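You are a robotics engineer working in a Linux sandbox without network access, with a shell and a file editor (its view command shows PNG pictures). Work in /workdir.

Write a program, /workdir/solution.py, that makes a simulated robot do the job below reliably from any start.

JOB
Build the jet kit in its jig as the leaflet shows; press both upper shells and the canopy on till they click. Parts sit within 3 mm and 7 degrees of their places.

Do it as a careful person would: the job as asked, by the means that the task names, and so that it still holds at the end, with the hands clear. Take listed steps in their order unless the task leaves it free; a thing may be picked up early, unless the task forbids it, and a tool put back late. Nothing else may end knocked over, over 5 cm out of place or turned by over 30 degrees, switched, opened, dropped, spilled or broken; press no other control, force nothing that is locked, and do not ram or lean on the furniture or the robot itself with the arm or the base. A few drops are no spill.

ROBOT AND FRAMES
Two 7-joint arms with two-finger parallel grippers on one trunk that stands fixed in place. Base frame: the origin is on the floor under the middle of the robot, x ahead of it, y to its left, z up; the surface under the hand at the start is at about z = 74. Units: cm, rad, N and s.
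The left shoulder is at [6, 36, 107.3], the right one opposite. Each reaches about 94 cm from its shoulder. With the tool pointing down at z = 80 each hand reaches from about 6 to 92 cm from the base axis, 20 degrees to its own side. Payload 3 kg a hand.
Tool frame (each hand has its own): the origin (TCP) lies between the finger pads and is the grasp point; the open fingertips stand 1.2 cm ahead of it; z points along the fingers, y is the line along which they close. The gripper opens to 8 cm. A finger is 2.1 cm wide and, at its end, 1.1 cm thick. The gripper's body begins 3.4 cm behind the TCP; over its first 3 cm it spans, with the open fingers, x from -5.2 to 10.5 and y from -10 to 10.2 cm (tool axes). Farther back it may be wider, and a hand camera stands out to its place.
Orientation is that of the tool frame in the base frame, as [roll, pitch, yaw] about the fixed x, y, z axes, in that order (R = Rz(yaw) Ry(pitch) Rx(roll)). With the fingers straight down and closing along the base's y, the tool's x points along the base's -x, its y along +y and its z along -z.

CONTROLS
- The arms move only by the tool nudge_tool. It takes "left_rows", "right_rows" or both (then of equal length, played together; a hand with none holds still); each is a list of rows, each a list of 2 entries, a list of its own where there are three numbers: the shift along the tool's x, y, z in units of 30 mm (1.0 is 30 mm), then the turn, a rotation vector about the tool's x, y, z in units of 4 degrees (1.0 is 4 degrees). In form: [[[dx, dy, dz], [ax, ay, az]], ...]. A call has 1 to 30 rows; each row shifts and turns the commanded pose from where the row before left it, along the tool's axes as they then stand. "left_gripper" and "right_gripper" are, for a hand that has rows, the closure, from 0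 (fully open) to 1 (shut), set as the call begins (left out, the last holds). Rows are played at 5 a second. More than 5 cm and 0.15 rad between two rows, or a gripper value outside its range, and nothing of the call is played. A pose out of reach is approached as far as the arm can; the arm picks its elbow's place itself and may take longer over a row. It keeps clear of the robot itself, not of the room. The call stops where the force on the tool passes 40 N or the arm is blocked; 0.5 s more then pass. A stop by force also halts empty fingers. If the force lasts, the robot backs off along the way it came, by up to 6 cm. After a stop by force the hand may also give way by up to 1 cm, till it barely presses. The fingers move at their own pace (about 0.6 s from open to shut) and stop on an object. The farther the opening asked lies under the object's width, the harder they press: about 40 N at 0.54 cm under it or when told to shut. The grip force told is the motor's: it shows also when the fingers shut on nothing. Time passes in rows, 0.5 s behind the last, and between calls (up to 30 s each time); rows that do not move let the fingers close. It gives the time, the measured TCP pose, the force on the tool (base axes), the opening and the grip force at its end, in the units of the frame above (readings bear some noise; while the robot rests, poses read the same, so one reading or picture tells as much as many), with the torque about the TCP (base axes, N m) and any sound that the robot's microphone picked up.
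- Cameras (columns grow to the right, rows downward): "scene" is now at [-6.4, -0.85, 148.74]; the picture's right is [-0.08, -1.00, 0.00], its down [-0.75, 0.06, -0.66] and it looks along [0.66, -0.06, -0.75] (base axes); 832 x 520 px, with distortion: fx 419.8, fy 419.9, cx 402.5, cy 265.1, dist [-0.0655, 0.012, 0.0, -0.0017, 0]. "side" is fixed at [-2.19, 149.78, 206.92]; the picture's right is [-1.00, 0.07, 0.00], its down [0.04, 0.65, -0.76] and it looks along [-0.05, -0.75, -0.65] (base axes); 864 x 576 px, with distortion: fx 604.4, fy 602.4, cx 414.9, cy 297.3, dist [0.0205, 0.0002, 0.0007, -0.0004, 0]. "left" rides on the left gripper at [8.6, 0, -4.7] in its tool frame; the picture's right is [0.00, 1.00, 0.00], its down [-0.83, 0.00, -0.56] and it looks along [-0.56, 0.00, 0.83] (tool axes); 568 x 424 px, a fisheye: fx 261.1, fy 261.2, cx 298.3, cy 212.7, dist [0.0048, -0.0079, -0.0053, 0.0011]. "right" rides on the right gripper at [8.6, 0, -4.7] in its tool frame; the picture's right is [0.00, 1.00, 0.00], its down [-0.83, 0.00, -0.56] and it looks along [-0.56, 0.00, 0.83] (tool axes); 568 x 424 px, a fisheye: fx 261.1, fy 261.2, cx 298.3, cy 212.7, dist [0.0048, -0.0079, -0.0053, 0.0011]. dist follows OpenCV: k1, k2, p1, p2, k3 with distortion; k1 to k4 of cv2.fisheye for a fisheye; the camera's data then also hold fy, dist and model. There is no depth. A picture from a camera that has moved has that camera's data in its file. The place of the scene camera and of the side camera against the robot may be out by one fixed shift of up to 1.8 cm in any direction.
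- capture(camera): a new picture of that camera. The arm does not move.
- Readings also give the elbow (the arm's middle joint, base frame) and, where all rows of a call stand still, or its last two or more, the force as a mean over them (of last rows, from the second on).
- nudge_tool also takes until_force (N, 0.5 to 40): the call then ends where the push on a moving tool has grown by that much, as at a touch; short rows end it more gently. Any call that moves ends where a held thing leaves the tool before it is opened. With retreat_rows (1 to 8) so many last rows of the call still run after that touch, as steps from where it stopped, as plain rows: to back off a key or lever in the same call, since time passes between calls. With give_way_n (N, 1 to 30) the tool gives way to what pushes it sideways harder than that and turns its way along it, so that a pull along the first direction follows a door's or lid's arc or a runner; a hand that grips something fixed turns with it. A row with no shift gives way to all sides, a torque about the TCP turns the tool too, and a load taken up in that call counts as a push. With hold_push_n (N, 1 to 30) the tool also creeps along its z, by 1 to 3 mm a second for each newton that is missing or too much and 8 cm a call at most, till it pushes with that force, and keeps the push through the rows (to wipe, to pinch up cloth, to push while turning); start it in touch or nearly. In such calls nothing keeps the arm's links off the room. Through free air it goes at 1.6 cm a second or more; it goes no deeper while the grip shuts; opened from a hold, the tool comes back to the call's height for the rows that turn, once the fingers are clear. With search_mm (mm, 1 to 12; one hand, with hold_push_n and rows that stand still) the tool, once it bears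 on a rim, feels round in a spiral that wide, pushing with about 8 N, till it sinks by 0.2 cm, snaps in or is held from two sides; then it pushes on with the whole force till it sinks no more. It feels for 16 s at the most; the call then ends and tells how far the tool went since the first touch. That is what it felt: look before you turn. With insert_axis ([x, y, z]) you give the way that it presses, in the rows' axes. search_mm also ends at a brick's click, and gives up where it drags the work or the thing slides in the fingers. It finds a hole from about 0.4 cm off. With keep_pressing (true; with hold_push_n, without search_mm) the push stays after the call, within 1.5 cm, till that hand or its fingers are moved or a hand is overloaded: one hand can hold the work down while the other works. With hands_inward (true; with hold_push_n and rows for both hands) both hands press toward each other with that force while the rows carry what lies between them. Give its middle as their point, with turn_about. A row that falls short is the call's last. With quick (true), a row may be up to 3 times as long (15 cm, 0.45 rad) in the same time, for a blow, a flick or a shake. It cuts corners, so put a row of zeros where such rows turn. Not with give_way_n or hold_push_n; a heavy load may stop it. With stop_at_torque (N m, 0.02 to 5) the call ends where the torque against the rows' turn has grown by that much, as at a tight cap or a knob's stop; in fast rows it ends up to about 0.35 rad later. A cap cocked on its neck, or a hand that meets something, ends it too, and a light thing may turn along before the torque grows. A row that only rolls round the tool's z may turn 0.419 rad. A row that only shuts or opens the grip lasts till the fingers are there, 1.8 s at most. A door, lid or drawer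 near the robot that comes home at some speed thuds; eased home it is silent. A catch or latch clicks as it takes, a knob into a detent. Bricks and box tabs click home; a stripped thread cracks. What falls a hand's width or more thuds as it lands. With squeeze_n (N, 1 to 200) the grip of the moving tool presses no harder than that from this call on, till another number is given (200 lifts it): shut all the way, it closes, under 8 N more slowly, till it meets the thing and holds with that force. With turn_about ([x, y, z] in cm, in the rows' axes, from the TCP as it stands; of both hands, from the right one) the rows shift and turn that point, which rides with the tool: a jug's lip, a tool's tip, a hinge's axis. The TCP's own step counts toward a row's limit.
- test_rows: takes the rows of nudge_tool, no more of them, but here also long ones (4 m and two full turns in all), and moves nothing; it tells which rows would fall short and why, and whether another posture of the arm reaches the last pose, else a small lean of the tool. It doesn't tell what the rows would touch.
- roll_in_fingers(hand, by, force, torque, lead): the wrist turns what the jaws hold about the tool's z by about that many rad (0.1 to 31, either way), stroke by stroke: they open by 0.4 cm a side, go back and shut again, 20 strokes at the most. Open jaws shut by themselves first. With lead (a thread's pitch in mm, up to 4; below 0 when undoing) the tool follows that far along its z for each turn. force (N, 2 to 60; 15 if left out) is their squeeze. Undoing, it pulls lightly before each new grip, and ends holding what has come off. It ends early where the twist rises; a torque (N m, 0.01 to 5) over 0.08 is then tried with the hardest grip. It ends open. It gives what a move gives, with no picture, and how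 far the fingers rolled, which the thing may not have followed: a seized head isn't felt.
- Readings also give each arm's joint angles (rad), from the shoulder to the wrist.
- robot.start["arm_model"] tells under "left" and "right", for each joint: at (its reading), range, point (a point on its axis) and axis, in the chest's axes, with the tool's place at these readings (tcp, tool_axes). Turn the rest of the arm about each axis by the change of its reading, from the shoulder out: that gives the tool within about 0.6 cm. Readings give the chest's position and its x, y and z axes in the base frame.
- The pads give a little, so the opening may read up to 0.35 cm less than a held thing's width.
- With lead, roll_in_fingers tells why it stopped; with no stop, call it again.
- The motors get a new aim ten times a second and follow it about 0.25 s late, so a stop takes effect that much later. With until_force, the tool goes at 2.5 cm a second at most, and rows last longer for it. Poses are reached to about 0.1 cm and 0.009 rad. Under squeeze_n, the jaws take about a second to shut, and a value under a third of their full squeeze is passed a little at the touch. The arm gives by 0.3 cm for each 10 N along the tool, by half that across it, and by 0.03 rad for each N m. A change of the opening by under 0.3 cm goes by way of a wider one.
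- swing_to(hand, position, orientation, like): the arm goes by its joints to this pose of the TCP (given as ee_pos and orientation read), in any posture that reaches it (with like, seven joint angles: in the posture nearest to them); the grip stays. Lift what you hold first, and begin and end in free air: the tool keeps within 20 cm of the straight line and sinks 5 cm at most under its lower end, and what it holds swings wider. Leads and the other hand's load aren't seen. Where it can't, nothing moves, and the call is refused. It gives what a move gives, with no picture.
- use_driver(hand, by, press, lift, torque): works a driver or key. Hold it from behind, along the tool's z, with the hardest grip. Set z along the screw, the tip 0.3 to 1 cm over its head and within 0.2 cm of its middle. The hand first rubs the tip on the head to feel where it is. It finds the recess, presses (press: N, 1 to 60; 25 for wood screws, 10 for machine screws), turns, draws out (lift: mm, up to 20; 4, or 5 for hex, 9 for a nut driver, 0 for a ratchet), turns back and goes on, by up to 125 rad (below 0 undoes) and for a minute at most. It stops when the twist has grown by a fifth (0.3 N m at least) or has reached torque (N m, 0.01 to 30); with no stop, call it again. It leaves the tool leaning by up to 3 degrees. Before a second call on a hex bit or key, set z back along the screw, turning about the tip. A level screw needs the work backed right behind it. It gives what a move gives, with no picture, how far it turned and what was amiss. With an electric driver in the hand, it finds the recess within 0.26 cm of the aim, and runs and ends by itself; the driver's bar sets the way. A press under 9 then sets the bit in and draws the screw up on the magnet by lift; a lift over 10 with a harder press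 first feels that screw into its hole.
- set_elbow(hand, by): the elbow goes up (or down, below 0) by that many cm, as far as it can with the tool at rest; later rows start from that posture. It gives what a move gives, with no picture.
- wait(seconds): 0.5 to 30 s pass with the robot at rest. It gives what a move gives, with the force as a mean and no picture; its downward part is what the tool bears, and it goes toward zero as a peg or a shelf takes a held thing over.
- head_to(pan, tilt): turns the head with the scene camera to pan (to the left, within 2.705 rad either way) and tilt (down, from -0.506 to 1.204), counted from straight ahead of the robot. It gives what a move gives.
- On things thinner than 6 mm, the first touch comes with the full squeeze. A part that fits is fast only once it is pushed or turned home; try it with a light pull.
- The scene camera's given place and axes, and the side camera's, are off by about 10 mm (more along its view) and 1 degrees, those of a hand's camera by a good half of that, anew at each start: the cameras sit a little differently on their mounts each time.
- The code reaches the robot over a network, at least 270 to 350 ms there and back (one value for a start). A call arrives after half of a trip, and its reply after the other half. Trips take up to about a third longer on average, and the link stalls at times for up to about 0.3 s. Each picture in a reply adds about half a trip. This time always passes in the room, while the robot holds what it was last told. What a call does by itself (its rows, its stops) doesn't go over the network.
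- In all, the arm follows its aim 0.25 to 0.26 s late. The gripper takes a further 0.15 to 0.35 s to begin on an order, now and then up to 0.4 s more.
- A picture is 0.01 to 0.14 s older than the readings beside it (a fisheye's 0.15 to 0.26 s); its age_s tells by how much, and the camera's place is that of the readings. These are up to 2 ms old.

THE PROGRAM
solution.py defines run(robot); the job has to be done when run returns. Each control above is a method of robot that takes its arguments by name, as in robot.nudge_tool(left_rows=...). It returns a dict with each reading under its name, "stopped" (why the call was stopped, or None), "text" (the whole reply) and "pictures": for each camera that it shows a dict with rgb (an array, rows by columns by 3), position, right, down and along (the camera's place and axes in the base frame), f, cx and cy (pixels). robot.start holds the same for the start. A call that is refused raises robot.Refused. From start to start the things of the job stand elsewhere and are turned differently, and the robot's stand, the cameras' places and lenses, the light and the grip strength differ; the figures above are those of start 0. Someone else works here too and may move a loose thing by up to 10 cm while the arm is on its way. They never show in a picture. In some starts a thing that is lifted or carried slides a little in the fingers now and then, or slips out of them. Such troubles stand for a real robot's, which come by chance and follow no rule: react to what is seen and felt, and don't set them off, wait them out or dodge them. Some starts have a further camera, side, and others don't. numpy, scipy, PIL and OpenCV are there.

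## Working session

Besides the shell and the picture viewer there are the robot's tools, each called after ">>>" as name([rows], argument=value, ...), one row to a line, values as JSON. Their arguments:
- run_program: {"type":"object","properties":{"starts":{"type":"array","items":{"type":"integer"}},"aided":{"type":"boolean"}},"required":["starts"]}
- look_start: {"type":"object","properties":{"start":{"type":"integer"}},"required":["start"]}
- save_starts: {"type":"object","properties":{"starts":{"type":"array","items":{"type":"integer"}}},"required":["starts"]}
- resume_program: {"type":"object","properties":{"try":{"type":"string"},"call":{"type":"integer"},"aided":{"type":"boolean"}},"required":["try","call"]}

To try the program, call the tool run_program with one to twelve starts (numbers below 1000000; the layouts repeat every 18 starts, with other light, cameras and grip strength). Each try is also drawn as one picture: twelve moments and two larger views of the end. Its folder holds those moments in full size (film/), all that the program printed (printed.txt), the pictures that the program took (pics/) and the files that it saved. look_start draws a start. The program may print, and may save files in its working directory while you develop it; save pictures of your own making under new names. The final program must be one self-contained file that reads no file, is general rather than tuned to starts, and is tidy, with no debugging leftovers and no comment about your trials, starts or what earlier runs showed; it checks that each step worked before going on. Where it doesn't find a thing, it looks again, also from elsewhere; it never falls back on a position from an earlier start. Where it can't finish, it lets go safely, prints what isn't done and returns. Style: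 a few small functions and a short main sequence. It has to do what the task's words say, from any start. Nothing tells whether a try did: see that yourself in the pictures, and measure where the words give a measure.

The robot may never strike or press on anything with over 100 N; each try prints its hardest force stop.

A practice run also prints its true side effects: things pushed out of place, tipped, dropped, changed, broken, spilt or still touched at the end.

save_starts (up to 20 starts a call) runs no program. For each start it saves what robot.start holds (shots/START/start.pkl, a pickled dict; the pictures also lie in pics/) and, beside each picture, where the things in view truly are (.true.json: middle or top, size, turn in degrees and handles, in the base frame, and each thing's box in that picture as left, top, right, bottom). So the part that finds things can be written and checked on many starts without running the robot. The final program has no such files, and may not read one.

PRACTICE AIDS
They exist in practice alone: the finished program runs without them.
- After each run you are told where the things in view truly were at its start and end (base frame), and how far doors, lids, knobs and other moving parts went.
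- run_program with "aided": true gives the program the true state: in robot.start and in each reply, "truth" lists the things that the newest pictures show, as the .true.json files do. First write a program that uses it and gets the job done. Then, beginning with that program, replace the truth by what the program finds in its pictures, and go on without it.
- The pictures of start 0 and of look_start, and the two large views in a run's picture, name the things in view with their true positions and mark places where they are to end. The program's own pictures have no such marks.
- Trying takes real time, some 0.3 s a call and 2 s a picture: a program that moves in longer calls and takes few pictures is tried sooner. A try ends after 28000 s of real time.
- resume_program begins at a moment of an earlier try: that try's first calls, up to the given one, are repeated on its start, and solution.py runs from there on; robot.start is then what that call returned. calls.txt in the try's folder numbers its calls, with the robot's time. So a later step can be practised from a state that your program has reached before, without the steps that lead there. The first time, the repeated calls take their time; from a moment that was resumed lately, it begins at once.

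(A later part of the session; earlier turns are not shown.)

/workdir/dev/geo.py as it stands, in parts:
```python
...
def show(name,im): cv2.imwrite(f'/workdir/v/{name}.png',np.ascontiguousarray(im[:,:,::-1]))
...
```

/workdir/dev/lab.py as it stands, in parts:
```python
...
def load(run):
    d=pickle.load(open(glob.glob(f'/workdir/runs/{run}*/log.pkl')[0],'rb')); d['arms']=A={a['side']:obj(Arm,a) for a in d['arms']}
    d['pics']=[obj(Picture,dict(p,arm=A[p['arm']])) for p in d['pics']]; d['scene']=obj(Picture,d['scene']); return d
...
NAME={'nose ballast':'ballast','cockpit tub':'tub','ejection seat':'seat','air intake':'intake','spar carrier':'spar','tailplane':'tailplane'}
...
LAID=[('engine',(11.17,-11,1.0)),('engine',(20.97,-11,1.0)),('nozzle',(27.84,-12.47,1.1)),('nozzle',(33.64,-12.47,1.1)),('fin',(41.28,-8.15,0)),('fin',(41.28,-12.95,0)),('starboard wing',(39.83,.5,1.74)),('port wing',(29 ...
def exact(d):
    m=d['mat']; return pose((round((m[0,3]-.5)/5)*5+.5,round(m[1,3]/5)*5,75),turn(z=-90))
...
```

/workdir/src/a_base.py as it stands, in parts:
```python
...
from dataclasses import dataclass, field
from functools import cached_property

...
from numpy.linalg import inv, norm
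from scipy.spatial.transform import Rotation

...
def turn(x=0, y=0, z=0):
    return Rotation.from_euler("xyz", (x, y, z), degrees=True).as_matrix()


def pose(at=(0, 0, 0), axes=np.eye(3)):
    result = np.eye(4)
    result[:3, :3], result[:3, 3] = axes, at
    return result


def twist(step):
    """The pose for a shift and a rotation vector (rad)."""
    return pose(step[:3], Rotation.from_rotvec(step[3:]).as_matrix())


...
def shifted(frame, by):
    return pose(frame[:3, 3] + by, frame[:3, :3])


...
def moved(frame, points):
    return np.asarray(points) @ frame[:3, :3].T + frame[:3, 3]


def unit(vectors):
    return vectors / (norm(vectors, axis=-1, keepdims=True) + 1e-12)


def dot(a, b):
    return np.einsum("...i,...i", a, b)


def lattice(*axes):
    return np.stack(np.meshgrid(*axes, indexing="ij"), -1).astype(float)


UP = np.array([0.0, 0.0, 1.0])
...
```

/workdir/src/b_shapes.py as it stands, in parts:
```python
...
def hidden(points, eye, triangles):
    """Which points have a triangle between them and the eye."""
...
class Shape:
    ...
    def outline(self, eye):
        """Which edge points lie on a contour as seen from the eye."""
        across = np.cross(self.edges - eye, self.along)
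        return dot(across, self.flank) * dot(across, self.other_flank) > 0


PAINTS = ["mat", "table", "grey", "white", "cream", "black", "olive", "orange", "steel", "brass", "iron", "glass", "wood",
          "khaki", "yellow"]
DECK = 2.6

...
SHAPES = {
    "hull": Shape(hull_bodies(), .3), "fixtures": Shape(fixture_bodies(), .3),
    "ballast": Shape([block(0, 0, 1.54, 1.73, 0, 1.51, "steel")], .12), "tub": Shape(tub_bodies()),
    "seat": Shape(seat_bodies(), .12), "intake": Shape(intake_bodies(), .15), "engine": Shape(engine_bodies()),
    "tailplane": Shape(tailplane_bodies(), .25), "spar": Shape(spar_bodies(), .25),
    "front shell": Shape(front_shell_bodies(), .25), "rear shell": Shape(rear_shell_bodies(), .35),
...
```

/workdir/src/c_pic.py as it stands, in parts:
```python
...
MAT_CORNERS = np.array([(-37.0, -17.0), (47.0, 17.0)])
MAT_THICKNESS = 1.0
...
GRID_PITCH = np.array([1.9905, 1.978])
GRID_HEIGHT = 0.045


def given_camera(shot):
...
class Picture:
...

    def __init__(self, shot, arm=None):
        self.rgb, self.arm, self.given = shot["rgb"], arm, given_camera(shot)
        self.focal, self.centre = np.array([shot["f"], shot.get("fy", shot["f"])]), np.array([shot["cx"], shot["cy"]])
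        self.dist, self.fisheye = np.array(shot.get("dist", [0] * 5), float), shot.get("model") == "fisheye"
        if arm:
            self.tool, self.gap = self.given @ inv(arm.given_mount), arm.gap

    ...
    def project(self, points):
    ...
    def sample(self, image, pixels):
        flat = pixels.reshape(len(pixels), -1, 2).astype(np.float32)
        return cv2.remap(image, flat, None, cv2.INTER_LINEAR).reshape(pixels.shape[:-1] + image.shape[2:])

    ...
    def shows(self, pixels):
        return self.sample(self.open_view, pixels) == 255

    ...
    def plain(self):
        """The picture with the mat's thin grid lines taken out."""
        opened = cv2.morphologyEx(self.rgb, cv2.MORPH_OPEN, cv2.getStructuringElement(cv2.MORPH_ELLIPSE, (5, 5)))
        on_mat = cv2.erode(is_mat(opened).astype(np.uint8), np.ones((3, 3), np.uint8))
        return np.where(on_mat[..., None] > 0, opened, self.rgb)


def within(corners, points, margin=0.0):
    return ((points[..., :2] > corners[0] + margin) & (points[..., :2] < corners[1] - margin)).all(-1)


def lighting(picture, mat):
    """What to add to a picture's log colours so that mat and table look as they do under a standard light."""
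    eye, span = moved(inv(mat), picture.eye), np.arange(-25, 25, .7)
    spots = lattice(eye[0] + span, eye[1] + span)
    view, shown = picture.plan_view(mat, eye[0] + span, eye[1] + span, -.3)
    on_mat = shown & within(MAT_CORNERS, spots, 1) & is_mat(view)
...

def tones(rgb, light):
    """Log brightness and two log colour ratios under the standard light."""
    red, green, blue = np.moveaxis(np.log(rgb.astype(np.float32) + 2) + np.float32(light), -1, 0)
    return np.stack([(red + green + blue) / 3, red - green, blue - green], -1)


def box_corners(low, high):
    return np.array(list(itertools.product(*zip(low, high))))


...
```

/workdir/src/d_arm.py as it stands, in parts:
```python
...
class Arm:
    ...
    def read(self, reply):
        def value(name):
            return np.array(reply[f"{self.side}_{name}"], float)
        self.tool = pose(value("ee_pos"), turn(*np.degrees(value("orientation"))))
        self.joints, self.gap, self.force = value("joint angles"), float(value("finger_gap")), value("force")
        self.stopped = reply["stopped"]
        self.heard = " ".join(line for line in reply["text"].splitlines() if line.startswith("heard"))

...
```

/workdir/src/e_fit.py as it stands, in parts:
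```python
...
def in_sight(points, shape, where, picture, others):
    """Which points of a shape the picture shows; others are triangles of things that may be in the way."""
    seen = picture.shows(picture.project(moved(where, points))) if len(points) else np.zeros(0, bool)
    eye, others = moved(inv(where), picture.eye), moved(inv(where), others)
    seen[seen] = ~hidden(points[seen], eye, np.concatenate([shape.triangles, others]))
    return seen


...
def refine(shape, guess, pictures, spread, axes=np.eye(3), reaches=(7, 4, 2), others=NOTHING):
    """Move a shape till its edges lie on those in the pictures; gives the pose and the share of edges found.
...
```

View /workdir/v/a.png

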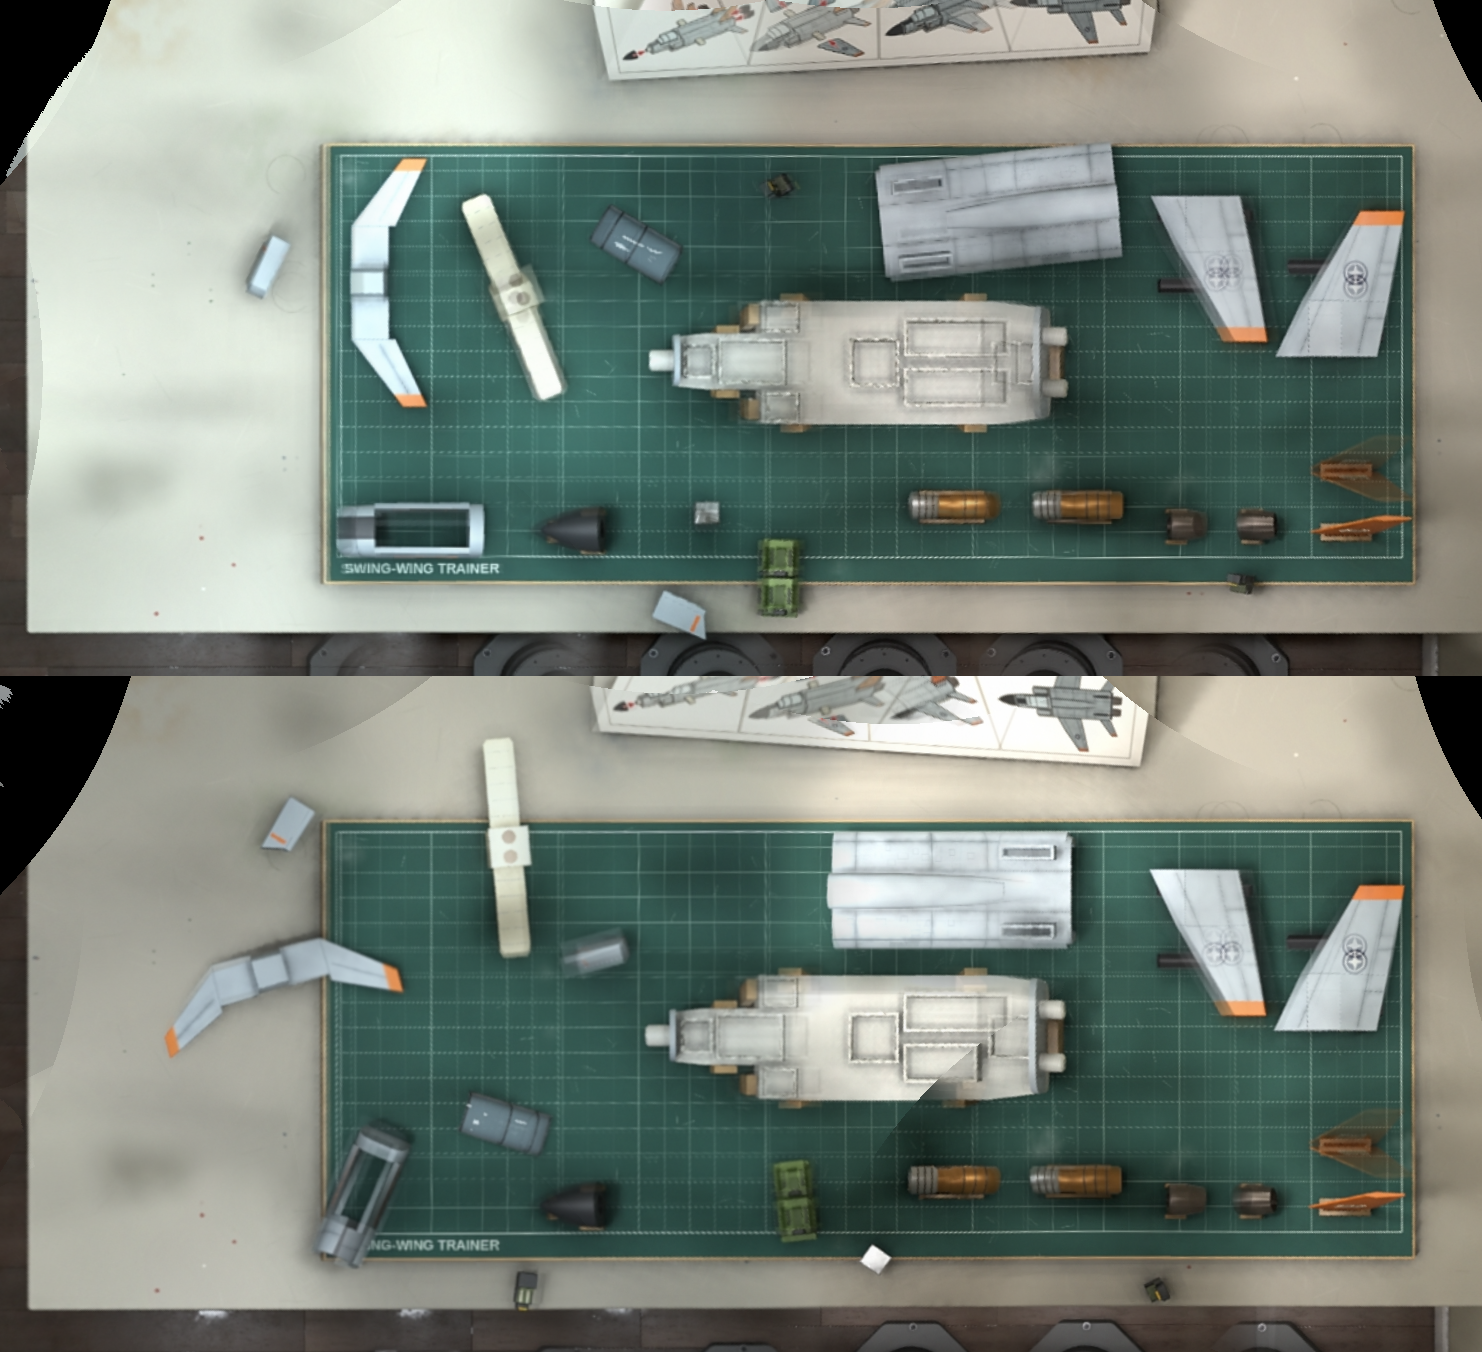

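View /workdir/start0/pics/000_scene.png

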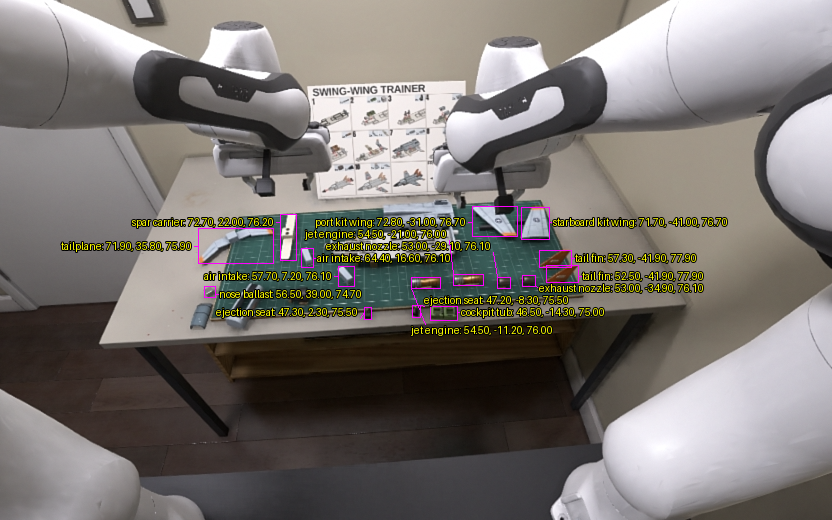

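```bash
cd /workdir; cat > src/f_find.py <<'E'


# ---------------------------------------------------------------- finding parts

CELL = .25
LEVELS = np.arange(-1, 4.6, .5)


def ground_height(points):
    """The height of the mat or the table under points in the mat's frame."""
    return np.where(within(MAT_CORNERS, points), 0, -MAT_THICKNESS)


@cache
def rests(kind):
    """The ways a part can lie on a level surface, upright first."""
    shape = SHAPES[kind]
    hull, found = ConvexHull(shape.corners), [pose((0, 0, -shape.corners[:, 2].min()))]
    for face in hull.equations[np.argsort(-hull.equations[:, 3])]:
        axes = Rotation.align_vectors([-UP], [face[:3]])[0].as_matrix()
        points, centre = shape.corners @ axes.T, axes @ shape.centre
        feet = points[points[:, 2] < points[:, 2].min() + .03]
        margin = -(ConvexHull(feet[:, :2], qhull_options="QJ").equations @ np.r_[centre[:2], 1]).max()
        alike = [rest[2, :3] @ same[:3, :3] @ axes[2] > .97 for rest in found for same in symmetries(kind)]
        if margin > .2 * (centre[2] - feet[0, 2]) and not any(alike):
            found.append(pose((0, 0, -points[:, 2].min()), axes))
    return found


def settled(shape, where, nudge=(0, 0, 0)):
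    """The pose (in the mat's frame) in which a part comes to lie from a level one; it may lean on the mat's edge."""
    for _ in range(2):
        points, centre = moved(where, shape.cloud), moved(where, shape.centre)
        arms, lift = points[:, :2] - centre[:2], ground_height(points + nudge) - points[:, 2]
        low = lift > lift.max() - MAT_THICKNESS - .3
        (rise, *slope) = linprog([1, 0, 0], -np.c_[np.ones(low.sum()), arms[low]], -lift[low],
                                 bounds=[(None, None), (-.4, .4), (-.4, .4)]).x
        where = pose(centre) @ twist([0, 0, rise, np.arctan(slope[1]), -np.arctan(slope[0]), 0]) @ pose(-centre) @ where
    return where


def spread_out(indices, count):
    return indices[np.linspace(0, len(indices) - 1, min(count, len(indices))).astype(int)]


@cache
def template(kind, number):
    """What shows of a part from above in one of its rests: skin and its paints, edges and their ways, ground around."""
    shape, rest = SHAPES[kind], rests(kind)[number]
    eye, middle = moved(inv(rest), (0, 0, 40)), moved(rest, shape.centre) * (1, 1, 0)
    skin = np.flatnonzero(~hidden(shape.skin, eye, shape.triangles) & (np.abs(shape.normals @ rest[2, :3]) > .3))
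    edges = np.flatnonzero(~hidden(shape.edges, eye, shape.triangles) & (np.abs(shape.along @ rest[2, :3]) < .7)
                           & (shape.outline(eye) | shape.sharp))
    skin, edges, span = spread_out(skin, 50), spread_out(edges, 60), np.arange(-12, 12, .2)
    around = lattice(span, span, [0]).reshape(-1, 3)
    distance = KDTree((moved(rest, shape.cloud) - middle) * (1, 1, 0)).query(around, distance_upper_bound=1)[0]
    along = shape.along[edges] @ rest[:3, :3].T
    return (moved(rest, shape.skin[skin]) - middle, shape.paints[skin], moved(rest, shape.edges[edges]) - middle,
            np.arctan2(along[:, 1], along[:, 0]), around[spread_out(np.flatnonzero(np.abs(distance - .7) < .1), 30)],
            shifted(rest, -middle))


class Sweep:
    """What a set of pictures shows on levels over a patch of the bench: paints, bare ground and edges."""

    def __init__(self, pictures, mat, corners):
        self.pictures, self.mat = pictures, mat
        self.xs, self.ys = (np.arange(low - 10, high + 10, CELL) for low, high in corners.T)
        self.spots = lattice(self.xs, self.ys, [0])[:, :, 0]
        self.inside = within(corners, self.spots)
        total = np.zeros((len(LEVELS), len(self.xs), len(self.ys), len(PAINTS) + 3), np.float32)
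        for picture in pictures:
            self.add(total, picture)
        total = np.moveaxis(total[..., :-1] / (total[..., -1:] + .01), -1, 0)
        ways = [np.cos(angle) * total[-2] + np.sin(angle) * total[-1] for angle in np.arange(8) * np.pi / 4]
        self.volume = np.concatenate([total[:-2], np.float32(ways)])
        ground = np.where(within(MAT_CORNERS, self.spots), total[0, 2], total[1, 0])
        busy = (ground < .5) | (np.hypot(*total[-2:]).max(0) > .35)
        self.inside &= cv2.dilate(busy.astype(np.uint8), np.ones((7, 7))) > 0

    def add(self, total, picture):
        eye = moved(inv(self.mat), picture.eye)
        near = tuple(slice(*np.searchsorted(axis, (at - 1.2 * eye[2], at + 1.2 * eye[2]))) for axis, at in zip((self.xs, self.ys), eye))
        spots, smooth = self.spots[near], cv2.GaussianBlur(picture.plain, (0, 0), 1).astype(np.float32)
        if min(spots.shape[:2]) < 3:
            return
        weight = (1 + (norm(spots[..., :2] - eye[:2], axis=-1) / eye[2]) ** 2) ** -4
        odds = picture.paint_odds(self.mat)
        for level, z in zip(total, LEVELS):
            pixels = picture.project(moved(self.mat, spots + z * UP))
            view = picture.sample(smooth, pixels)
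            across, along = np.gradient(view, axis=(0, 1)) / (view.mean(2, keepdims=True) + 25)
            edge = np.dstack([dot(along, along) - dot(across, across), -2 * dot(across, along)])
            edge = cv2.blur(edge / (norm(edge, axis=2, keepdims=True) + .08 ** 2), (2, 2), anchor=(0, 0)) if 0 else edge / (norm(edge, axis=2, keepdims=True) + .08 ** 2)
            layers = np.dstack([picture.sample(odds, pixels) / np.float32(255), edge, np.ones(spots.shape[:2], np.float32)])
            level[near] += layers * np.float32(weight * picture.shows(pixels))[..., None]

    def index(self, channels, points):
        steps = np.c_[channels, points[:, 2] / (LEVELS[1] - LEVELS[0]), points[:, :2] / CELL].round().astype(int)
        steps[:, 1] = np.minimum(steps[:, 1], len(LEVELS) - 3)
        return steps @ self.volume.strides // self.volume.itemsize

    def proposals(self, kind, taken, count):
        """The level poses (in the mat's frame) that suit a kind of part best, away from the points already taken."""
        shape, spots = SHAPES[kind], self.spots[self.inside]
        spots = spots[KDTree(taken * (1, 1, 0)).query(spots, distance_upper_bound=1)[0] > .8]
        if shape.radius > 4:
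            spots = spots[((spots - self.spots[0, 0]) / CELL).round().sum(1) % 2 == 0]
        on_mat, on_table = within(MAT_CORNERS, spots, -shape.radius), ~within(MAT_CORNERS, spots, .5)
        spots = np.vstack([spots[on_mat], spots[on_table] - UP, spots[on_mat & on_table] - UP / 2])
        starts, flat = self.index(np.zeros(len(spots)), spots - self.spots[0, 0] - LEVELS[0] * UP), self.volume.ravel()
        bare = np.maximum(self.volume[0], self.volume[1]).ravel()
        found = []
        for number in range(len(rests(kind))):
            skin, paints, edges, ways, around, rest = template(kind, number)
            for yaw in np.linspace(0, 2 * np.pi, int(14 * shape.radius) + 6, endpoint=False):
                spin = turn(z=np.degrees(yaw))
                colour = flat[starts[:, None] + self.index(paints, skin @ spin.T)].mean(1)
                some = np.argsort(-colour)[:max(1500, len(colour) // 5)]
                channels = len(PAINTS) + ((ways + yaw) * 8 / np.pi).round() % 8
                scores = (colour[some] + 2 * flat[starts[some, None] + self.index(channels, edges @ spin.T)].mean(1)
                          + bare[starts[some, None] + self.index(np.zeros(len(around)), around @ spin.T)].mean(1))
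                for _ in range(3):
                    best = scores.argmax()
                    found.append((scores[best] - .1 * bool(number), pose(spots[some[best]], spin) @ rest))
                    scores[norm(spots[some] - spots[some[best]], axis=1) < 2] = -9
        chosen = []
        for score, where in sorted(found, key=lambda entry: -entry[0]):
            if len(chosen) < count and all(apart(kind, where, other) > .4 * shape.radius + .3 for _, other in chosen):
                chosen.append((score, where))
        return chosen


def apart(kind, first, second):
    """How far the corners of a part lie apart, at most, between two poses."""
    corners = spread_out(SHAPES[kind].corners, 16)
    there = moved(second @ np.eye(4), corners)
    return min(norm(moved(first @ same, corners) - there, axis=1).max() for same in symmetries(kind))


def likeness(shape, where, pictures, mat, others=NOTHING):
    """How well the colours in the pictures agree with the paints of a shape."""
    chosen, values = spread_out(np.arange(len(shape.skin)), 400), []
    for picture in pictures:
        seen = chosen[in_sight(shape.skin[chosen], shape, where, picture, others)]
        if len(seen):
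            points = moved(where, shape.skin[seen])
            facing = np.abs(dot(unit(points - picture.eye), shape.normals[seen] @ where[:3, :3].T))
            odds = picture.sample(picture.paint_odds(mat), picture.project(points))
            values.append(np.c_[odds[np.arange(len(seen)), shape.paints[seen]] / 255, facing])
    return np.average(*np.vstack(values).T[:1], weights=np.vstack(values)[:, 1]) if values else 0
E
python3 - <<'E'
import re
p='/workdir/src/a_base.py'; s=open(p).read()
s=s.replace("from functools import cached_property","from functools import cache, cached_property")
s=s.replace("from scipy.spatial.transform import Rotation","from scipy.optimize import linprog\nfrom scipy.spatial import ConvexHull, KDTree\nfrom scipy.spatial.transform import Rotation")
open(p,'w').write(s)
p='/workdir/src/b_shapes.py'; s=open(p).read()
s+='''


@cache
def symmetries(kind):
    """The turns that leave a part as it was."""
    if kind in ("engine", "nozzle", "nose cone"):
        return [pose(axes=turn(x=angle)) for angle in range(0, 360, 15)]
    if kind == "ballast":
        middle = pose((0, 0, .755))
        return [middle @ pose(axes=turn(x, 0, z)) @ inv(middle) for x in (0, 180) for z in (0, 180)]
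    return [pose(axes=turn(z=angle)) for angle in ((0, 180) if kind == "spar" else (0,))]
'''
s=s.replace('''PAINTS = ["mat", "table", "grey", "white", "cream", "black", "olive", "orange", "steel", "brass", "iron", "glass", "wood",
          "khaki", "yellow"]
''','''# Log brightness, log red/green and log blue/green under a standard light, and how much each of them varies.
TONES = {"mat": (4.31, -.40, -.12, .3, .08, .04), "table": (5.05, .05, -.11, .18, .02, .025),
         "grey": (5.1, -.045, 0, .35, .035, .03), "white": (5.2, .01, -.06, .25, .03, .03),
         "cream": (5.34, .03, -.14, .22, .03, .04), "black": (3.7, -.02, -.05, .5, .09, .09),
         "olive": (4.3, -.15, -.45, .55, .07, .16), "orange": (4.6, .52, -.55, .4, .17, .22),
         "steel": (4.85, 0, -.08, .6, .07, .06), "brass": (4.3, .31, -.56, .45, .09, .15),
         "iron": (4.1, .06, -.07, .45, .08, .09), "glass": (4.75, -.11, .01, .25, .05, .03),
         "wood": (4.7, .2, -.4, .4, .08, .12), "khaki": (4.19, -.03, -.27, .42, .05, .09),
         "yellow": (4.83, .12, -.54, .3, .07, .15)}
PAINTS = list(TONES)
''')
open(p,'w').write(s)
p='/workdir/src/c_pic.py'; s=open(p).read()
s=s.replace('''        return np.where(on_mat[..., None] > 0, opened, self.rgb)
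''','''        return np.where(on_mat[..., None] > 0, opened, self.rgb)

    def paint_odds(self, mat):
        """For each pixel and paint, from 0 to 255: how much better that paint explains it than bare ground or chance."""
        if getattr(self, "odds", None) is None:
            seen = tones(cv2.blur(self.plain, (2, 2)), lighting(self, mat))
            density = np.dstack([(1 + (((seen - tone[:3]) / tone[3:]) ** 2).sum(2) / 5) ** -4 / tone[3:].prod()
                                 for tone in np.float32(list(TONES.values()))])
            rivals = np.dstack([density[..., 2:].max(2) / 3] * 2 + [density[..., :2].max(2) / 3] * (len(PAINTS) - 2))
            self.odds = np.uint8(255 * density / (density + rivals + 8))
        return self.odds
''')
open(p,'w').write(s)
E
cat > /tmp/t.py <<'E'
exec(open('/workdir/dev/lab.py').read())
for k in SHAPES:
    if k not in('hull','fixtures'): print(k,[tuple(r[2,:3].round(1).tolist()) for r in rests(k)])
d=load('022_start24'); P=[p for p in d['pics'] if p.tag=='s']; M=exact(d)
t=time.time(); S=Sweep(P,M,np.array([(-58,-21),(62,27.)])); print(time.time()-t,S.inside.sum())
V=S.volume; f=lambda a:np.repeat((np.clip(a,0,1)*255).astype(np.uint8).T[::-1][30:-30,30:-30,None],3,2)
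ims=[f(np.maximum(V[0,2],V[1,0])),f(V[2,5]),f(V[4,4]),f(V[8,4]),f(V[5,5]),f(V[11,5]),f(V[15:,4].max(0)),f(S.inside*1.)]
show('a',np.vstack([np.hstack(ims[i:i+2]) for i in range(0,8,2)]))
E
python3 /tmp/t.py
```

```text
ballast [(0.0, 0.0, 1.0), (1.0, 0.0, 0.0), (0.0, 1.0, 0.0)]
tub [(0.0, 0.0, 1.0), (-0.0, -1.0, 0.0), (0.0, 1.0, 0.0), (-0.0, 0.0, -1.0)]
seat [(0.0, 0.0, 1.0), (-1.0, 0.0, 0.0), (0.0, 1.0, 0.0), (-0.0, -1.0, 0.0), (0.9, 0.0, -0.3)]
intake [(0.0, 0.0, 1.0), (-0.0, -1.0, 0.0), (0.0, 1.0, 0.0), (0.9, 0.0, 0.4), (-1.0, 0.0, 0.0), (0.0, 0.0, -1.0)]
engine [(0.0, 0.0, 1.0), (1.0, 0.0, 0.0), (-1.0, 0.0, 0.0)]
tailplane [(0.0, 0.0, 1.0), (-0.0, 0.0, -1.0)]
spar [(0.0, 0.0, 1.0), (1.0, 0.0, 0.0), (-0.0, 0.0, -1.0)]
front shell [(0.0, 0.0, 1.0), (-1.0, 0.0, 0.0), (1.0, 0.0, 0.0)]
rear shell [(0.0, 0.0, 1.0), (1.0, 0.0, 0.0), (-0.0, 0.0, -1.0)]
fin [(0.0, 0.0, 1.0), (0.0, 1.0, 0.0), (-0.0, -1.0, 0.0)]
canopy [(0.0, 0.0, 1.0), (-1.0, 0.0, 0.0)]
nozzle [(0.0, 0.0, 1.0), (1.0, 0.0, 0.0), (-1.0, 0.0, 0.0)]
nose cone [(0.0, 0.0, 1.0), (-1.0, 0.0, 0.0)]
starboard wing [(0.0, 0.0, 1.0), (-0.0, -0.0, -1.0)]
port wing [(0.0, 0.0, 1.0), (0.0, 0.0, -1.0)]
15.783790111541748 65761
```

View /workdir/v/a.png

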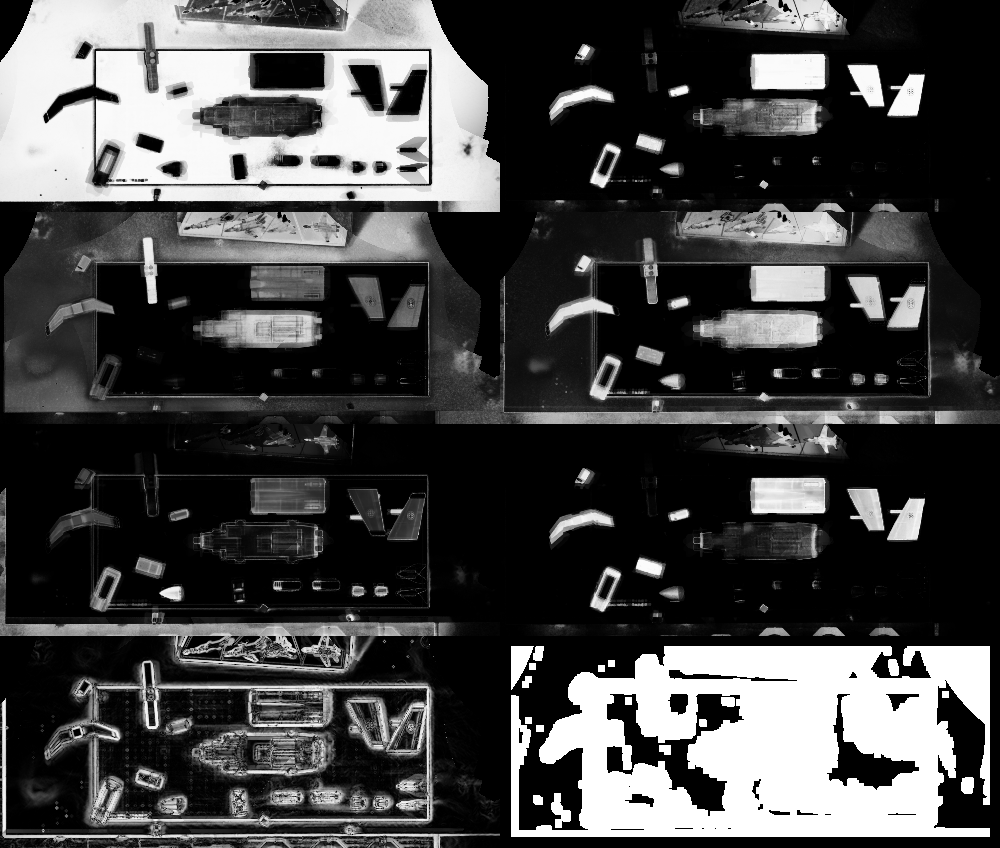

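```bash
cd /workdir; python3 - <<'E'
p='/workdir/src/c_pic.py'; s=open(p).read()
a=s.index("    def paint_odds(self, mat):"); b=s.index("def within(")
s=s[:a]+'''    def paint_odds(self, mat):
        """For each pixel and paint, from 0 to 255: how much better that paint explains it than bare ground or chance."""
        if self.tone_numbers is None:
            steps = (tones(cv2.blur(self.plain, (2, 2)), lighting(self, mat)) - TONE_LOW) / TONE_STEP
            self.tone_numbers = np.ravel_multi_index(steps.round().astype(int).T, TONE_COUNT, mode="clip").T.astype(np.int32)
        return odds_table()[self.tone_numbers]


@cache
def odds_table():
    seen = np.float32(TONE_LOW + TONE_STEP * lattice(*map(np.arange, TONE_COUNT)).reshape(-1, 3))
    density = np.column_stack([(1 + (((seen - tone[:3]) / tone[3:]) ** 2).sum(1) / 5) ** -4 / tone[3:].prod()
                               for tone in np.float32(list(TONES.values()))])
    rivals = np.column_stack([density[:, 2:].max(1)] * 2 + [density[:, :2].max(1)] * (len(PAINTS) - 2))
    return np.uint8(255 * density / (density + rivals / 3 + 8))


'''+s[b:]
s=s.replace("GRID_HEIGHT = 0.045\n","GRID_HEIGHT = 0.045\nTONE_LOW, TONE_STEP, TONE_COUNT = np.array([2.5, -.8, -1.2]), np.array([.1, .015, .015]), (36, 120, 110)\n")
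s=s.replace('''    def __init__(self, shot, arm=None):
        self.rgb''','''    tone_numbers = None

    def __init__(self, shot, arm=None):
        self.rgb''')
open(p,'w').write(s)
p='/workdir/src/f_find.py'; s=open(p).read()
s=s.replace('''            edge = cv2.blur(edge / (norm(edge, axis=2, keepdims=True) + .08 ** 2), (2, 2), anchor=(0, 0)) if 0 else edge / (norm(edge, axis=2, keepdims=True) + .08 ** 2)
''','''            edge /= np.hypot(edge[..., :1], edge[..., 1:]) + .08 ** 2
''')
s=s.replace('''        busy = (ground < .5) | (np.hypot(*total[-2:]).max(0) > .35)
        self.inside &= cv2.dilate(busy.astype(np.uint8), np.ones((7, 7))) > 0
''','''        busy = cv2.blur(np.maximum(1 - ground, np.hypot(*total[-2:, :6]).max(0)), (5, 5)) > .45
        self.inside &= cv2.dilate(busy.astype(np.uint8), np.ones((5, 5))) > 0
''')
s=s.replace("points[:, 2].min() + .03]","points[:, 2].min() + .08]")
open(p,'w').write(s)
E
cat >> dev/lab.py <<'E'
def hull_pose(d):
    P=[p for p in d['pics'] if p.tag=='s']; return exact(d)
def laid_cloud(): return np.vstack([moved(pose(a),SHAPES[k].cloud) for k,a in LAID]+[SHAPES['fixtures'].cloud])
def best_views(P,c,n=4):
    Q=[p for p in P if p.shows(p.project(np.array([c])))[0]]; return sorted(Q,key=lambda p:norm(p.eye-c))[:n]
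E
cat > /tmp/t.py <<'E'
exec(open('/workdir/dev/lab.py').read())
for r in sys.argv[1:]:
  d=load(f'022_start{r}'); P=[p for p in d['pics'] if p.tag=='s']; M=exact(d)
  t=time.time(); S=Sweep(P,M,np.array([(-58,-21),(62,27.)])); print(r,round(time.time()-t,1),S.inside.sum())
  taken=laid_cloud()
  for k in ('rear shell','tailplane','spar','front shell','canopy','tub','intake','intake','seat','seat','ballast'):
    t=time.time(); C=S.proposals(k,taken,5); t1=time.time()-t; sh=SHAPES[k]; R=[]
    TT=[np.array(q['centre']) for q in d['truth'] if NAME.get(q['name'])==k]
    for sc,w in C:
        w=M@settled(sh,w); Q=best_views(P,moved(w,sh.centre)); w,su=refine(sh,w,Q,(.5,.5,.2,6,6,8)); li=likeness(sh,w,Q,M)
        c=moved(w,(sh.corners.min(0)+sh.corners.max(0))/2); e=min([norm(c-x) for x in TT]+[9.9])
        R.append((su*li,w,f'{sc:.1f}/{su:.2f}/{li:.2f}/e{e:.1f}'))
    i=np.argmax([x[0] for x in R]); taken=np.vstack([taken,moved(inv(M)@R[i][1],sh.cloud)])
    print(f'{k:11s} {t1:.1f} {time.time()-t:.1f}',i,' '.join(x[2] for x in R))
E
python3 /tmp/t.py 24 21
```

```text
24 9.8 46332
rear shell  9.7 10.6 0 3.1/0.54/0.97/e9.9 2.8/0.38/0.96/e9.9 2.2/0.28/0.89/e9.9 2.2/0.24/0.87/e9.9 2.0/0.15/0.71/e9.9
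tailplane   9.5 10.1 0 2.7/0.60/0.93/e0.1 2.6/0.56/0.94/e0.4 2.1/0.11/0.05/e9.9 2.0/0.39/0.09/e9.9 1.8/0.19/0.60/e5.4
spar        6.5 7.1 0 3.2/0.69/0.82/e0.1 3.0/0.61/0.80/e0.3 2.4/0.38/0.54/e1.9 2.4/0.37/0.54/e2.3 2.4/0.28/0.56/e9.9
front shell 8.6 9.6 0 2.8/0.62/0.68/e9.9 2.5/0.32/0.63/e9.9 2.3/0.36/0.59/e9.9 2.0/0.33/0.62/e9.9 2.0/0.39/0.38/e9.9
canopy      7.2 7.8 0 2.7/0.57/0.88/e9.9 2.4/0.43/0.88/e9.9 2.1/0.25/0.23/e9.9 2.0/0.23/0.17/e9.9 2.0/0.23/0.16/e9.9
tub         6.0 6.7 1 2.4/0.54/0.64/e0.1 2.4/0.62/0.77/e0.1 2.2/0.66/0.72/e0.4 2.2/0.65/0.72/e0.4 2.0/0.39/0.13/e9.9
intake      6.9 7.6 1 3.3/0.59/0.76/e0.1 3.3/0.69/0.80/e0.1 2.7/0.49/0.74/e0.0 2.7/0.57/0.73/e0.2 2.6/0.51/0.75/e0.0
intake      6.4 7.0 0 2.7/0.57/0.73/e0.2 2.4/0.36/0.63/e1.3 2.3/0.36/0.67/e1.0 2.3/0.28/0.77/e0.7 2.2/0.42/0.71/e0.2
seat        3.7 4.4 0 2.2/0.73/0.79/e0.1 1.9/0.30/0.42/e0.9 1.9/0.47/0.56/e0.1 1.9/0.37/0.47/e1.2 1.9/0.47/0.66/e0.2
seat        3.7 4.4 4 1.9/0.30/0.42/e0.9 1.9/0.37/0.47/e1.2 1.9/0.36/0.46/e1.2 1.8/0.32/0.37/e1.0 1.8/0.67/0.67/e0.1
ballast     1.7 2.1 1 2.9/0.67/0.56/e0.2 2.7/0.68/0.57/e0.2 2.7/0.65/0.57/e0.1 2.7/0.50/0.56/e0.1 2.6/0.27/0.49/e0.2
21 8.7 43437
rear shell  8.9 10.0 0 3.0/0.58/0.97/e9.9 2.8/0.40/0.97/e9.9 2.3/0.32/0.90/e9.9 2.2/0.31/0.87/e9.9 1.9/0.23/0.73/e9.9
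tailplane   8.9 9.7 0 3.1/0.74/0.84/e0.1 2.9/0.69/0.83/e0.3 1.8/0.24/0.23/e9.9 1.8/0.20/0.44/e9.9 1.8/0.21/0.40/e9.9
spar        6.2 6.8 0 3.1/0.74/0.65/e0.0 2.9/0.63/0.64/e0.3 2.5/0.25/0.47/e9.9 2.5/0.24/0.42/e9.9 2.3/0.51/0.71/e9.9
front shell 8.5 9.4 0 3.1/0.57/0.71/e9.9 2.7/0.35/0.66/e9.9 2.5/0.48/0.60/e9.9 2.1/0.31/0.61/e9.9 2.1/0.39/0.43/e9.9
canopy      6.6 7.2 0 2.7/0.60/0.86/e9.9 2.5/0.46/0.85/e9.9 2.0/0.42/0.81/e9.9 2.0/0.17/0.43/e9.9 1.9/0.18/0.43/e9.9
tub         5.4 6.1 0 2.6/0.71/0.74/e0.1 2.5/0.54/0.70/e0.3 2.4/0.62/0.63/e0.1 2.4/0.66/0.67/e0.4 2.1/0.61/0.08/e9.9
intake      6.0 6.5 3 2.9/0.61/0.72/e0.1 2.9/0.51/0.70/e0.1 2.5/0.50/0.69/e0.1 2.5/0.68/0.76/e0.1 2.5/0.48/0.70/e0.1
intake      5.4 5.9 0 2.9/0.61/0.72/e0.1 2.9/0.51/0.70/e0.1 2.5/0.50/0.69/e0.1 2.5/0.48/0.70/e0.1 2.0/0.40/0.48/e9.9
seat        3.4 4.1 0 2.1/0.76/0.72/e0.1 1.9/0.36/0.18/e9.9 1.9/0.70/0.56/e0.1 1.8/0.53/0.58/e0.2 1.8/0.43/0.44/e1.2
seat        3.3 3.8 1 1.9/0.36/0.18/e9.9 1.9/0.70/0.56/e0.1 1.8/0.46/0.31/e0.1 1.8/0.34/0.17/e9.9 1.8/0.44/0.36/e0.4
ballast     1.6 2.2 0 3.0/0.68/0.58/e0.1 3.0/0.61/0.59/e0.1 2.9/0.68/0.58/e0.1 2.8/0.58/0.58/e0.2 2.8/0.57/0.57/e0.2
```

```bash
cd /workdir; python3 - <<'E'
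p='/workdir/src/f_find.py'; s=open(p).read()
a=s.index("class Sweep:")
s=s[:a]+'''class Sweep:
    """What a set of pictures shows on levels over a patch of the bench: paints, ways of edges and bare ground."""

    def __init__(self, pictures, mat, corners):
        self.xs, self.ys = (np.arange(low - 10, high + 10, CELL) for low, high in corners.T)
        self.mat, self.spots = mat, lattice(self.xs, self.ys, [0])[:, :, 0]
        total = np.zeros((len(LEVELS), len(self.xs), len(self.ys), len(PAINTS) + 3), np.float32)
        for picture in pictures:
            self.add(total, picture)
        *paints, cosine, sine = np.moveaxis(total[..., :-1] / (total[..., -1:] + .01), -1, 0)
        ways = [np.cos(angle) * cosine + np.sin(angle) * sine for angle in np.arange(8, dtype=np.float32) * np.pi / 4]
        self.volume = np.float32([np.maximum(*paints[:2]), *paints[1:], *ways])
        self.edginess = cv2.blur(np.hypot(cosine, sine)[2:7].mean(0), (7, 7)) * within(corners, self.spots)

    def add(self, total, picture):
        eye = moved(inv(self.mat), picture.eye)
        near = tuple(slice(*np.searchsorted(axis, (at - 1.2 * eye[2], at + 1.2 * eye[2])))
                     for axis, at in zip((self.xs, self.ys), eye))
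        spots, smooth = self.spots[near], cv2.GaussianBlur(picture.plain, (0, 0), 1).astype(np.float32)
        if min(spots.shape[:2]) < 3:
            return
        weight = np.float32(1 + (norm(spots[..., :2] - eye[:2], axis=-1) / eye[2]) ** 2) ** -4
        odds = picture.paint_odds(self.mat)
        for level, z in zip(total, LEVELS):
            pixels = picture.project(moved(self.mat, spots + z * UP))
            view = picture.sample(smooth, pixels)
            across, along = np.gradient(view, axis=(0, 1)) / (view.mean(2, keepdims=True) + 25)
            edge = np.dstack([dot(along, along) - dot(across, across), -2 * dot(across, along)])
            edge /= np.hypot(edge[..., :1], edge[..., 1:]) + .08 ** 2
            layers = np.dstack([picture.sample(odds, pixels) / np.float32(255), edge, np.ones_like(weight)])
            level[near] += layers * (weight * picture.shows(pixels))[..., None]

    def index(self, channels, points):
        steps = np.c_[channels, np.minimum(2 * points[:, 2], len(LEVELS) - 3), points[:, :2] / CELL].round().astype(int)
        return steps @ self.volume.strides // self.volume.itemsize

    def likely_spots(self, shape, taken):
        """Spots on the ground where the middle of a shape may be."""
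        paints = self.volume[np.bincount(shape.paints).argmax(), 1:7].mean(0)
        promise = cv2.dilate(cv2.blur(paints, (5, 5)) + .2, np.ones((7, 7))) * np.minimum(self.edginess, .2)
        spots, promise = self.spots[promise > 0], promise[promise > 0]
        promise[KDTree(taken * (1, 1, 0)).query(spots, distance_upper_bound=1)[0] < .8] = 0
        spots = spots[np.argsort(-promise)[:min(7000, np.count_nonzero(promise))]]
        on_mat, on_table = within(MAT_CORNERS, spots, -shape.radius), ~within(MAT_CORNERS, spots, .5)
        return np.vstack([spots[on_mat], spots[on_table] - UP, spots[on_mat & on_table] - UP / 2])

    def proposals(self, kind, numbers, taken):
        """Level poses (in the mat's frame) that suit a part in the given rests, away from taken points, best first."""
        spots, flat, found = self.likely_spots(SHAPES[kind], taken), self.volume.ravel(), []
        starts = self.index(np.zeros(len(spots)), spots - self.spots[0, 0] - LEVELS[0] * UP)[:, None]
        for number, yaw in itertools.product(numbers, np.arange(0, 360, 360 / (int(14 * SHAPES[kind].radius) + 6))):
            (skin, paints, edges, ways, around, rest), spin = template(kind, number), turn(z=yaw)
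            offsets = np.r_[self.index(paints, skin @ spin.T), self.index(0 * around[:, 0], around @ spin.T),
                            self.index(len(PAINTS) + ((ways + yaw) / 22.5).round() % 8, edges @ spin.T)]
            weights = np.float32(np.concatenate([np.full(len(p), w / len(p)) for p, w in ((skin, 1), (around, 1), (edges, 2))]))
            some = np.argsort(-flat[starts + offsets[::5]] @ weights[::5])[:600]
            scores = flat[starts[some] + offsets] @ weights
            for _ in range(3 if len(some) else 0):
                best = scores.argmax()
                found.append((scores[best], pose(spots[some[best]], spin) @ rest))
                scores[norm(spots[some] - spots[some[best]], axis=1) < 2.5] = -9
        return varied(kind, [where for _, where in sorted(found, key=lambda entry: -entry[0])])


def varied(kind, poses, count=10):
    """The first poses that differ from each other, with few from any one spot."""
    shape, chosen = SHAPES[kind], []
    for where in poses:
        close = [other for other in chosen if norm(moved(other, shape.centre) - moved(where, shape.centre)) < 2.5]
        if len(close) < 4 and all(apart(kind, where, other) > .3 * shape.radius + .3 for other in close):
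            chosen.append(where)
            if len(chosen) == count:
                break
    return chosen


def apart(kind, first, second):
    """How far the corners of a part lie apart, at most, between two poses."""
    corners = spread_out(SHAPES[kind].corners, 16)
    return min(norm(moved(first @ same, corners) - moved(second, corners), axis=1).max() for same in symmetries(kind))


def likeness(shape, where, pictures, mat, others=NOTHING):
    """How well the colours in the pictures agree with the paints of a shape."""
    chosen, agreed, total = spread_out(np.arange(len(shape.skin)), 400), 0, 1e-6
    for picture in pictures:
        seen = chosen[in_sight(shape.skin[chosen], shape, where, picture, others)]
        if len(seen):
            points = moved(where, shape.skin[seen])
            facing = np.abs(dot(unit(points - picture.eye), shape.normals[seen] @ where[:3, :3].T))
            odds = odds_table()[picture.tones_at(picture.project(points), mat), shape.paints[seen]]
            agreed, total = agreed + facing @ odds / 255, total + facing.sum()
    return agreed / total
'''
s=s.replace("return indices[np.linspace(0, len(indices) - 1, min(count, len(indices))).astype(int)]","return items[np.linspace(0, len(items) - 1, min(count, len(items))).astype(int)]").replace("def spread_out(indices","def spread_out(items")
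s=s.replace("np.arctan2(along[:, 1], along[:, 0]), around","np.degrees(np.arctan2(along[:, 1], along[:, 0])), around")
s=s.replace("odds = picture.paint_odds(self.mat)","odds = odds_table()[picture.tones(self.mat)]")
s=s.replace("            odds = odds_table()[picture.tones_at(picture.project(points), mat), shape.paints[seen]]\n","            columns, rows = picture.project(points).round().astype(int).T\n            odds = odds_table()[picture.tones(mat)[rows, columns], shape.paints[seen]]\n")
open(p,'w').write(s)
p='/workdir/src/c_pic.py'; s=open(p).read()
a=s.index("    def paint_odds(self, mat):"); b=s.index("@cache\ndef odds_table")
s=s[:a]+'''    def tones(self, mat):
        """Each pixel's row in the table of tones, under the standard light."""
        if self.tone_rows is None:
            red, green, blue = np.moveaxis(np.log(cv2.blur(self.plain, (2, 2)) + np.float32(2)) + lighting(self, mat), -1, 0)
            steps = (np.dstack([(red + green + blue) / 3, red - green, blue - green]) - TONE_LOW) / TONE_STEP
            self.tone_rows = np.ravel_multi_index(steps.round().astype(int).T, TONE_COUNT, mode="clip").T.astype(np.int32)
        return self.tone_rows


'''+s[b:]
s=s.replace("tone_numbers = None","tone_rows = None").replace('def odds_table():\n','def odds_table():\n    """For each tone and paint, from 0 to 255: how much better that paint explains it than bare ground or chance."""\n')
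a=s.index("def tones(rgb, light):"); b=s.index("def box_corners")
s=s[:a]+s[b:]
open(p,'w').write(s)
E
cat > /tmp/t.py <<'E'
exec(open('/workdir/dev/lab.py').read())
for r in sys.argv[1:]:
  d=load(f'022_start{r}'); P=[p for p in d['pics'] if p.tag=='s']; M=exact(d); t0=time.time()
  t=time.time(); S=Sweep(P,M,np.array([(-58,-21),(62,27.)])); o=f'{r} {time.time()-t:.0f}s'
  taken=laid_cloud(); found=[]
  for k in ('rear shell','tailplane','spar','front shell','canopy','tub','intake','intake','seat','seat','ballast'):
    sh=SHAPES[k]; C=S.proposals(k,range(len(rests(k))) if sh.radius<3 else [0],taken); R=[]
    TT=[np.array(q['centre']) for q in d['truth'] if NAME.get(q['name'])==k]
    for w in C:
        w=M@settled(sh,w); Q=best_views(P,moved(w,sh.centre)); w,su=refine(sh,w,Q,(.5,.5,.2,6,6,8)); li=likeness(sh,w,Q,M)
        c=moved(w,(sh.corners.min(0)+sh.corners.max(0))/2); e=min([norm(c-x) for x in TT]+[9.9])
        R.append((su*li,w,e,c))
    i=np.argmax([x[0] for x in R]); q,w,e,c=R[i]; taken=np.vstack([taken,moved(inv(M)@w,sh.cloud)]); found.append((k,w))
    other=max([x[0] for x in R if norm(x[3]-c)>2 and (x[2]>2)]+[0]); alt=max([x[0] for x in R if norm(x[3]-c)<2 and apart(k,x[1],w)>1]+[0])
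    o+=f' | {k[:4]} #{i} {q*100:.0f}/{alt*100:.0f}/{other*100:.0f}'+(f' E{e:.1f}' if TT and e>.25 else '')+(f' t{np.degrees(np.arccos(w[2,2])):.0f}' if w[2,2]<.995 else '')
  print(o,f'{time.time()-t0:.0f}s',flush=True); pickle.dump(found,open(f'/tmp/found{r}.pkl','wb'))
E
export OMP_NUM_THREADS=1 OPENBLAS_NUM_THREADS=1; python3 /tmp/t.py 18 19 21 22 24 > /tmp/o1 & python3 /tmp/t.py 25 27 28 31 35 > /tmp/o2; wait; cat /tmp/o1 /tmp/o2
```

```text
18 10s | rear #0 48/34/27 | tail #0 58/0/18 | spar #0 58/0/37 | fron #0 44/27/16 | cano #0 57/45/13 | tub #0 37/28/15 | inta #1 55/47/19 | inta #0 50/47/19 | seat #0 41/20/20 | seat #5 20/18/12 E9.9 t94 | ball #1 45/45/24 t91 29s
19 9s | rear #0 43/28/22 | tail #0 53/0/17 t8 | spar #0 57/0/33 | fron #0 43/25/18 | cano #0 54/42/11 t19 | tub #0 43/32/19 | inta #3 58/48/6 | inta #0 58/48/16 | seat #0 30/16/5 | seat #1 28/13/16 | ball #1 41/40/20 28s
21 9s | rear #0 56/39/28 | tail #0 62/0/21 | spar #0 49/0/34 | fron #0 40/28/16 | cano #0 51/39/13 | tub #0 53/39/15 | inta #3 52/38/19 t88 | inta #0 44/36/29 | seat #0 55/22/7 | seat #2 39/16/7 | ball #1 40/39/25 29s
22 9s | rear #0 47/33/27 | tail #0 62/0/22 | spar #2 34/0/33 E9.9 t16 | fron #0 61/37/31 t18 | cano #0 62/46/16 | tub #0 42/30/14 | inta #2 61/52/11 | inta #1 45/42/11 | seat #0 43/9/6 | seat #0 40/12/6 | ball #0 42/41/22 28s
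24 9s | rear #0 52/37/27 | tail #0 56/0/17 | spar #0 57/0/33 | fron #0 43/21/20 | cano #0 50/38/14 | tub #1 48/34/15 | inta #1 56/45/4 | inta #0 42/24/17 t91 | seat #0 58/27/6 | seat #1 17/17/6 E1.2 t127 | ball #1 39/37/24 t92 28s
25 10s | rear #0 51/33/24 | tail #0 68/0/22 | spar #0 58/0/34 | fron #0 43/26/17 | cano #0 50/41/10 | tub #0 52/38/19 t17 | inta #3 58/44/6 | inta #1 57/46/7 | seat #2 47/26/7 | seat #0 38/11/12 | ball #0 36/35/21 t88 30s
27 9s | rear #0 45/31/22 | tail #0 13/0/11 E2.8 t27 | spar #0 56/0/36 | fron #0 43/25/19 | cano #0 52/42/13 | tub #0 43/34/15 | inta #0 52/47/6 | inta #0 46/33/18 t91 | seat #1 34/9/5 | seat #0 32/12/7 | ball #1 45/44/24 t93 27s
28 10s | rear #0 49/25/24 | tail #0 65/0/21 | spar #0 50/7/25 | fron #0 43/24/17 | cano #2 57/41/14 | tub #1 45/37/12 | inta #0 61/52/7 | inta #1 55/48/25 | seat #0 40/15/6 | seat #0 30/9/6 | ball #0 40/39/30 28s
31 9s | rear #0 46/33/23 | tail #0 61/0/20 | spar #0 56/0/26 | fron #0 47/18/18 t7 | cano #0 45/38/17 | tub #0 42/31/12 | inta #1 52/46/10 | inta #0 52/42/18 | seat #3 40/23/6 | seat #8 19/15/6 E9.9 t91 | ball #2 36/35/20 E0.3 t91 27s
35 10s | rear #0 55/37/29 | tail #0 52/0/17 | spar #0 51/0/32 | fron #0 47/26/18 | cano #0 47/37/8 | tub #0 47/35/16 | inta #3 56/42/8 | inta #0 51/46/20 | seat #4 57/28/18 | seat #0 39/15/22 | ball #2 39/39/24 29s
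```

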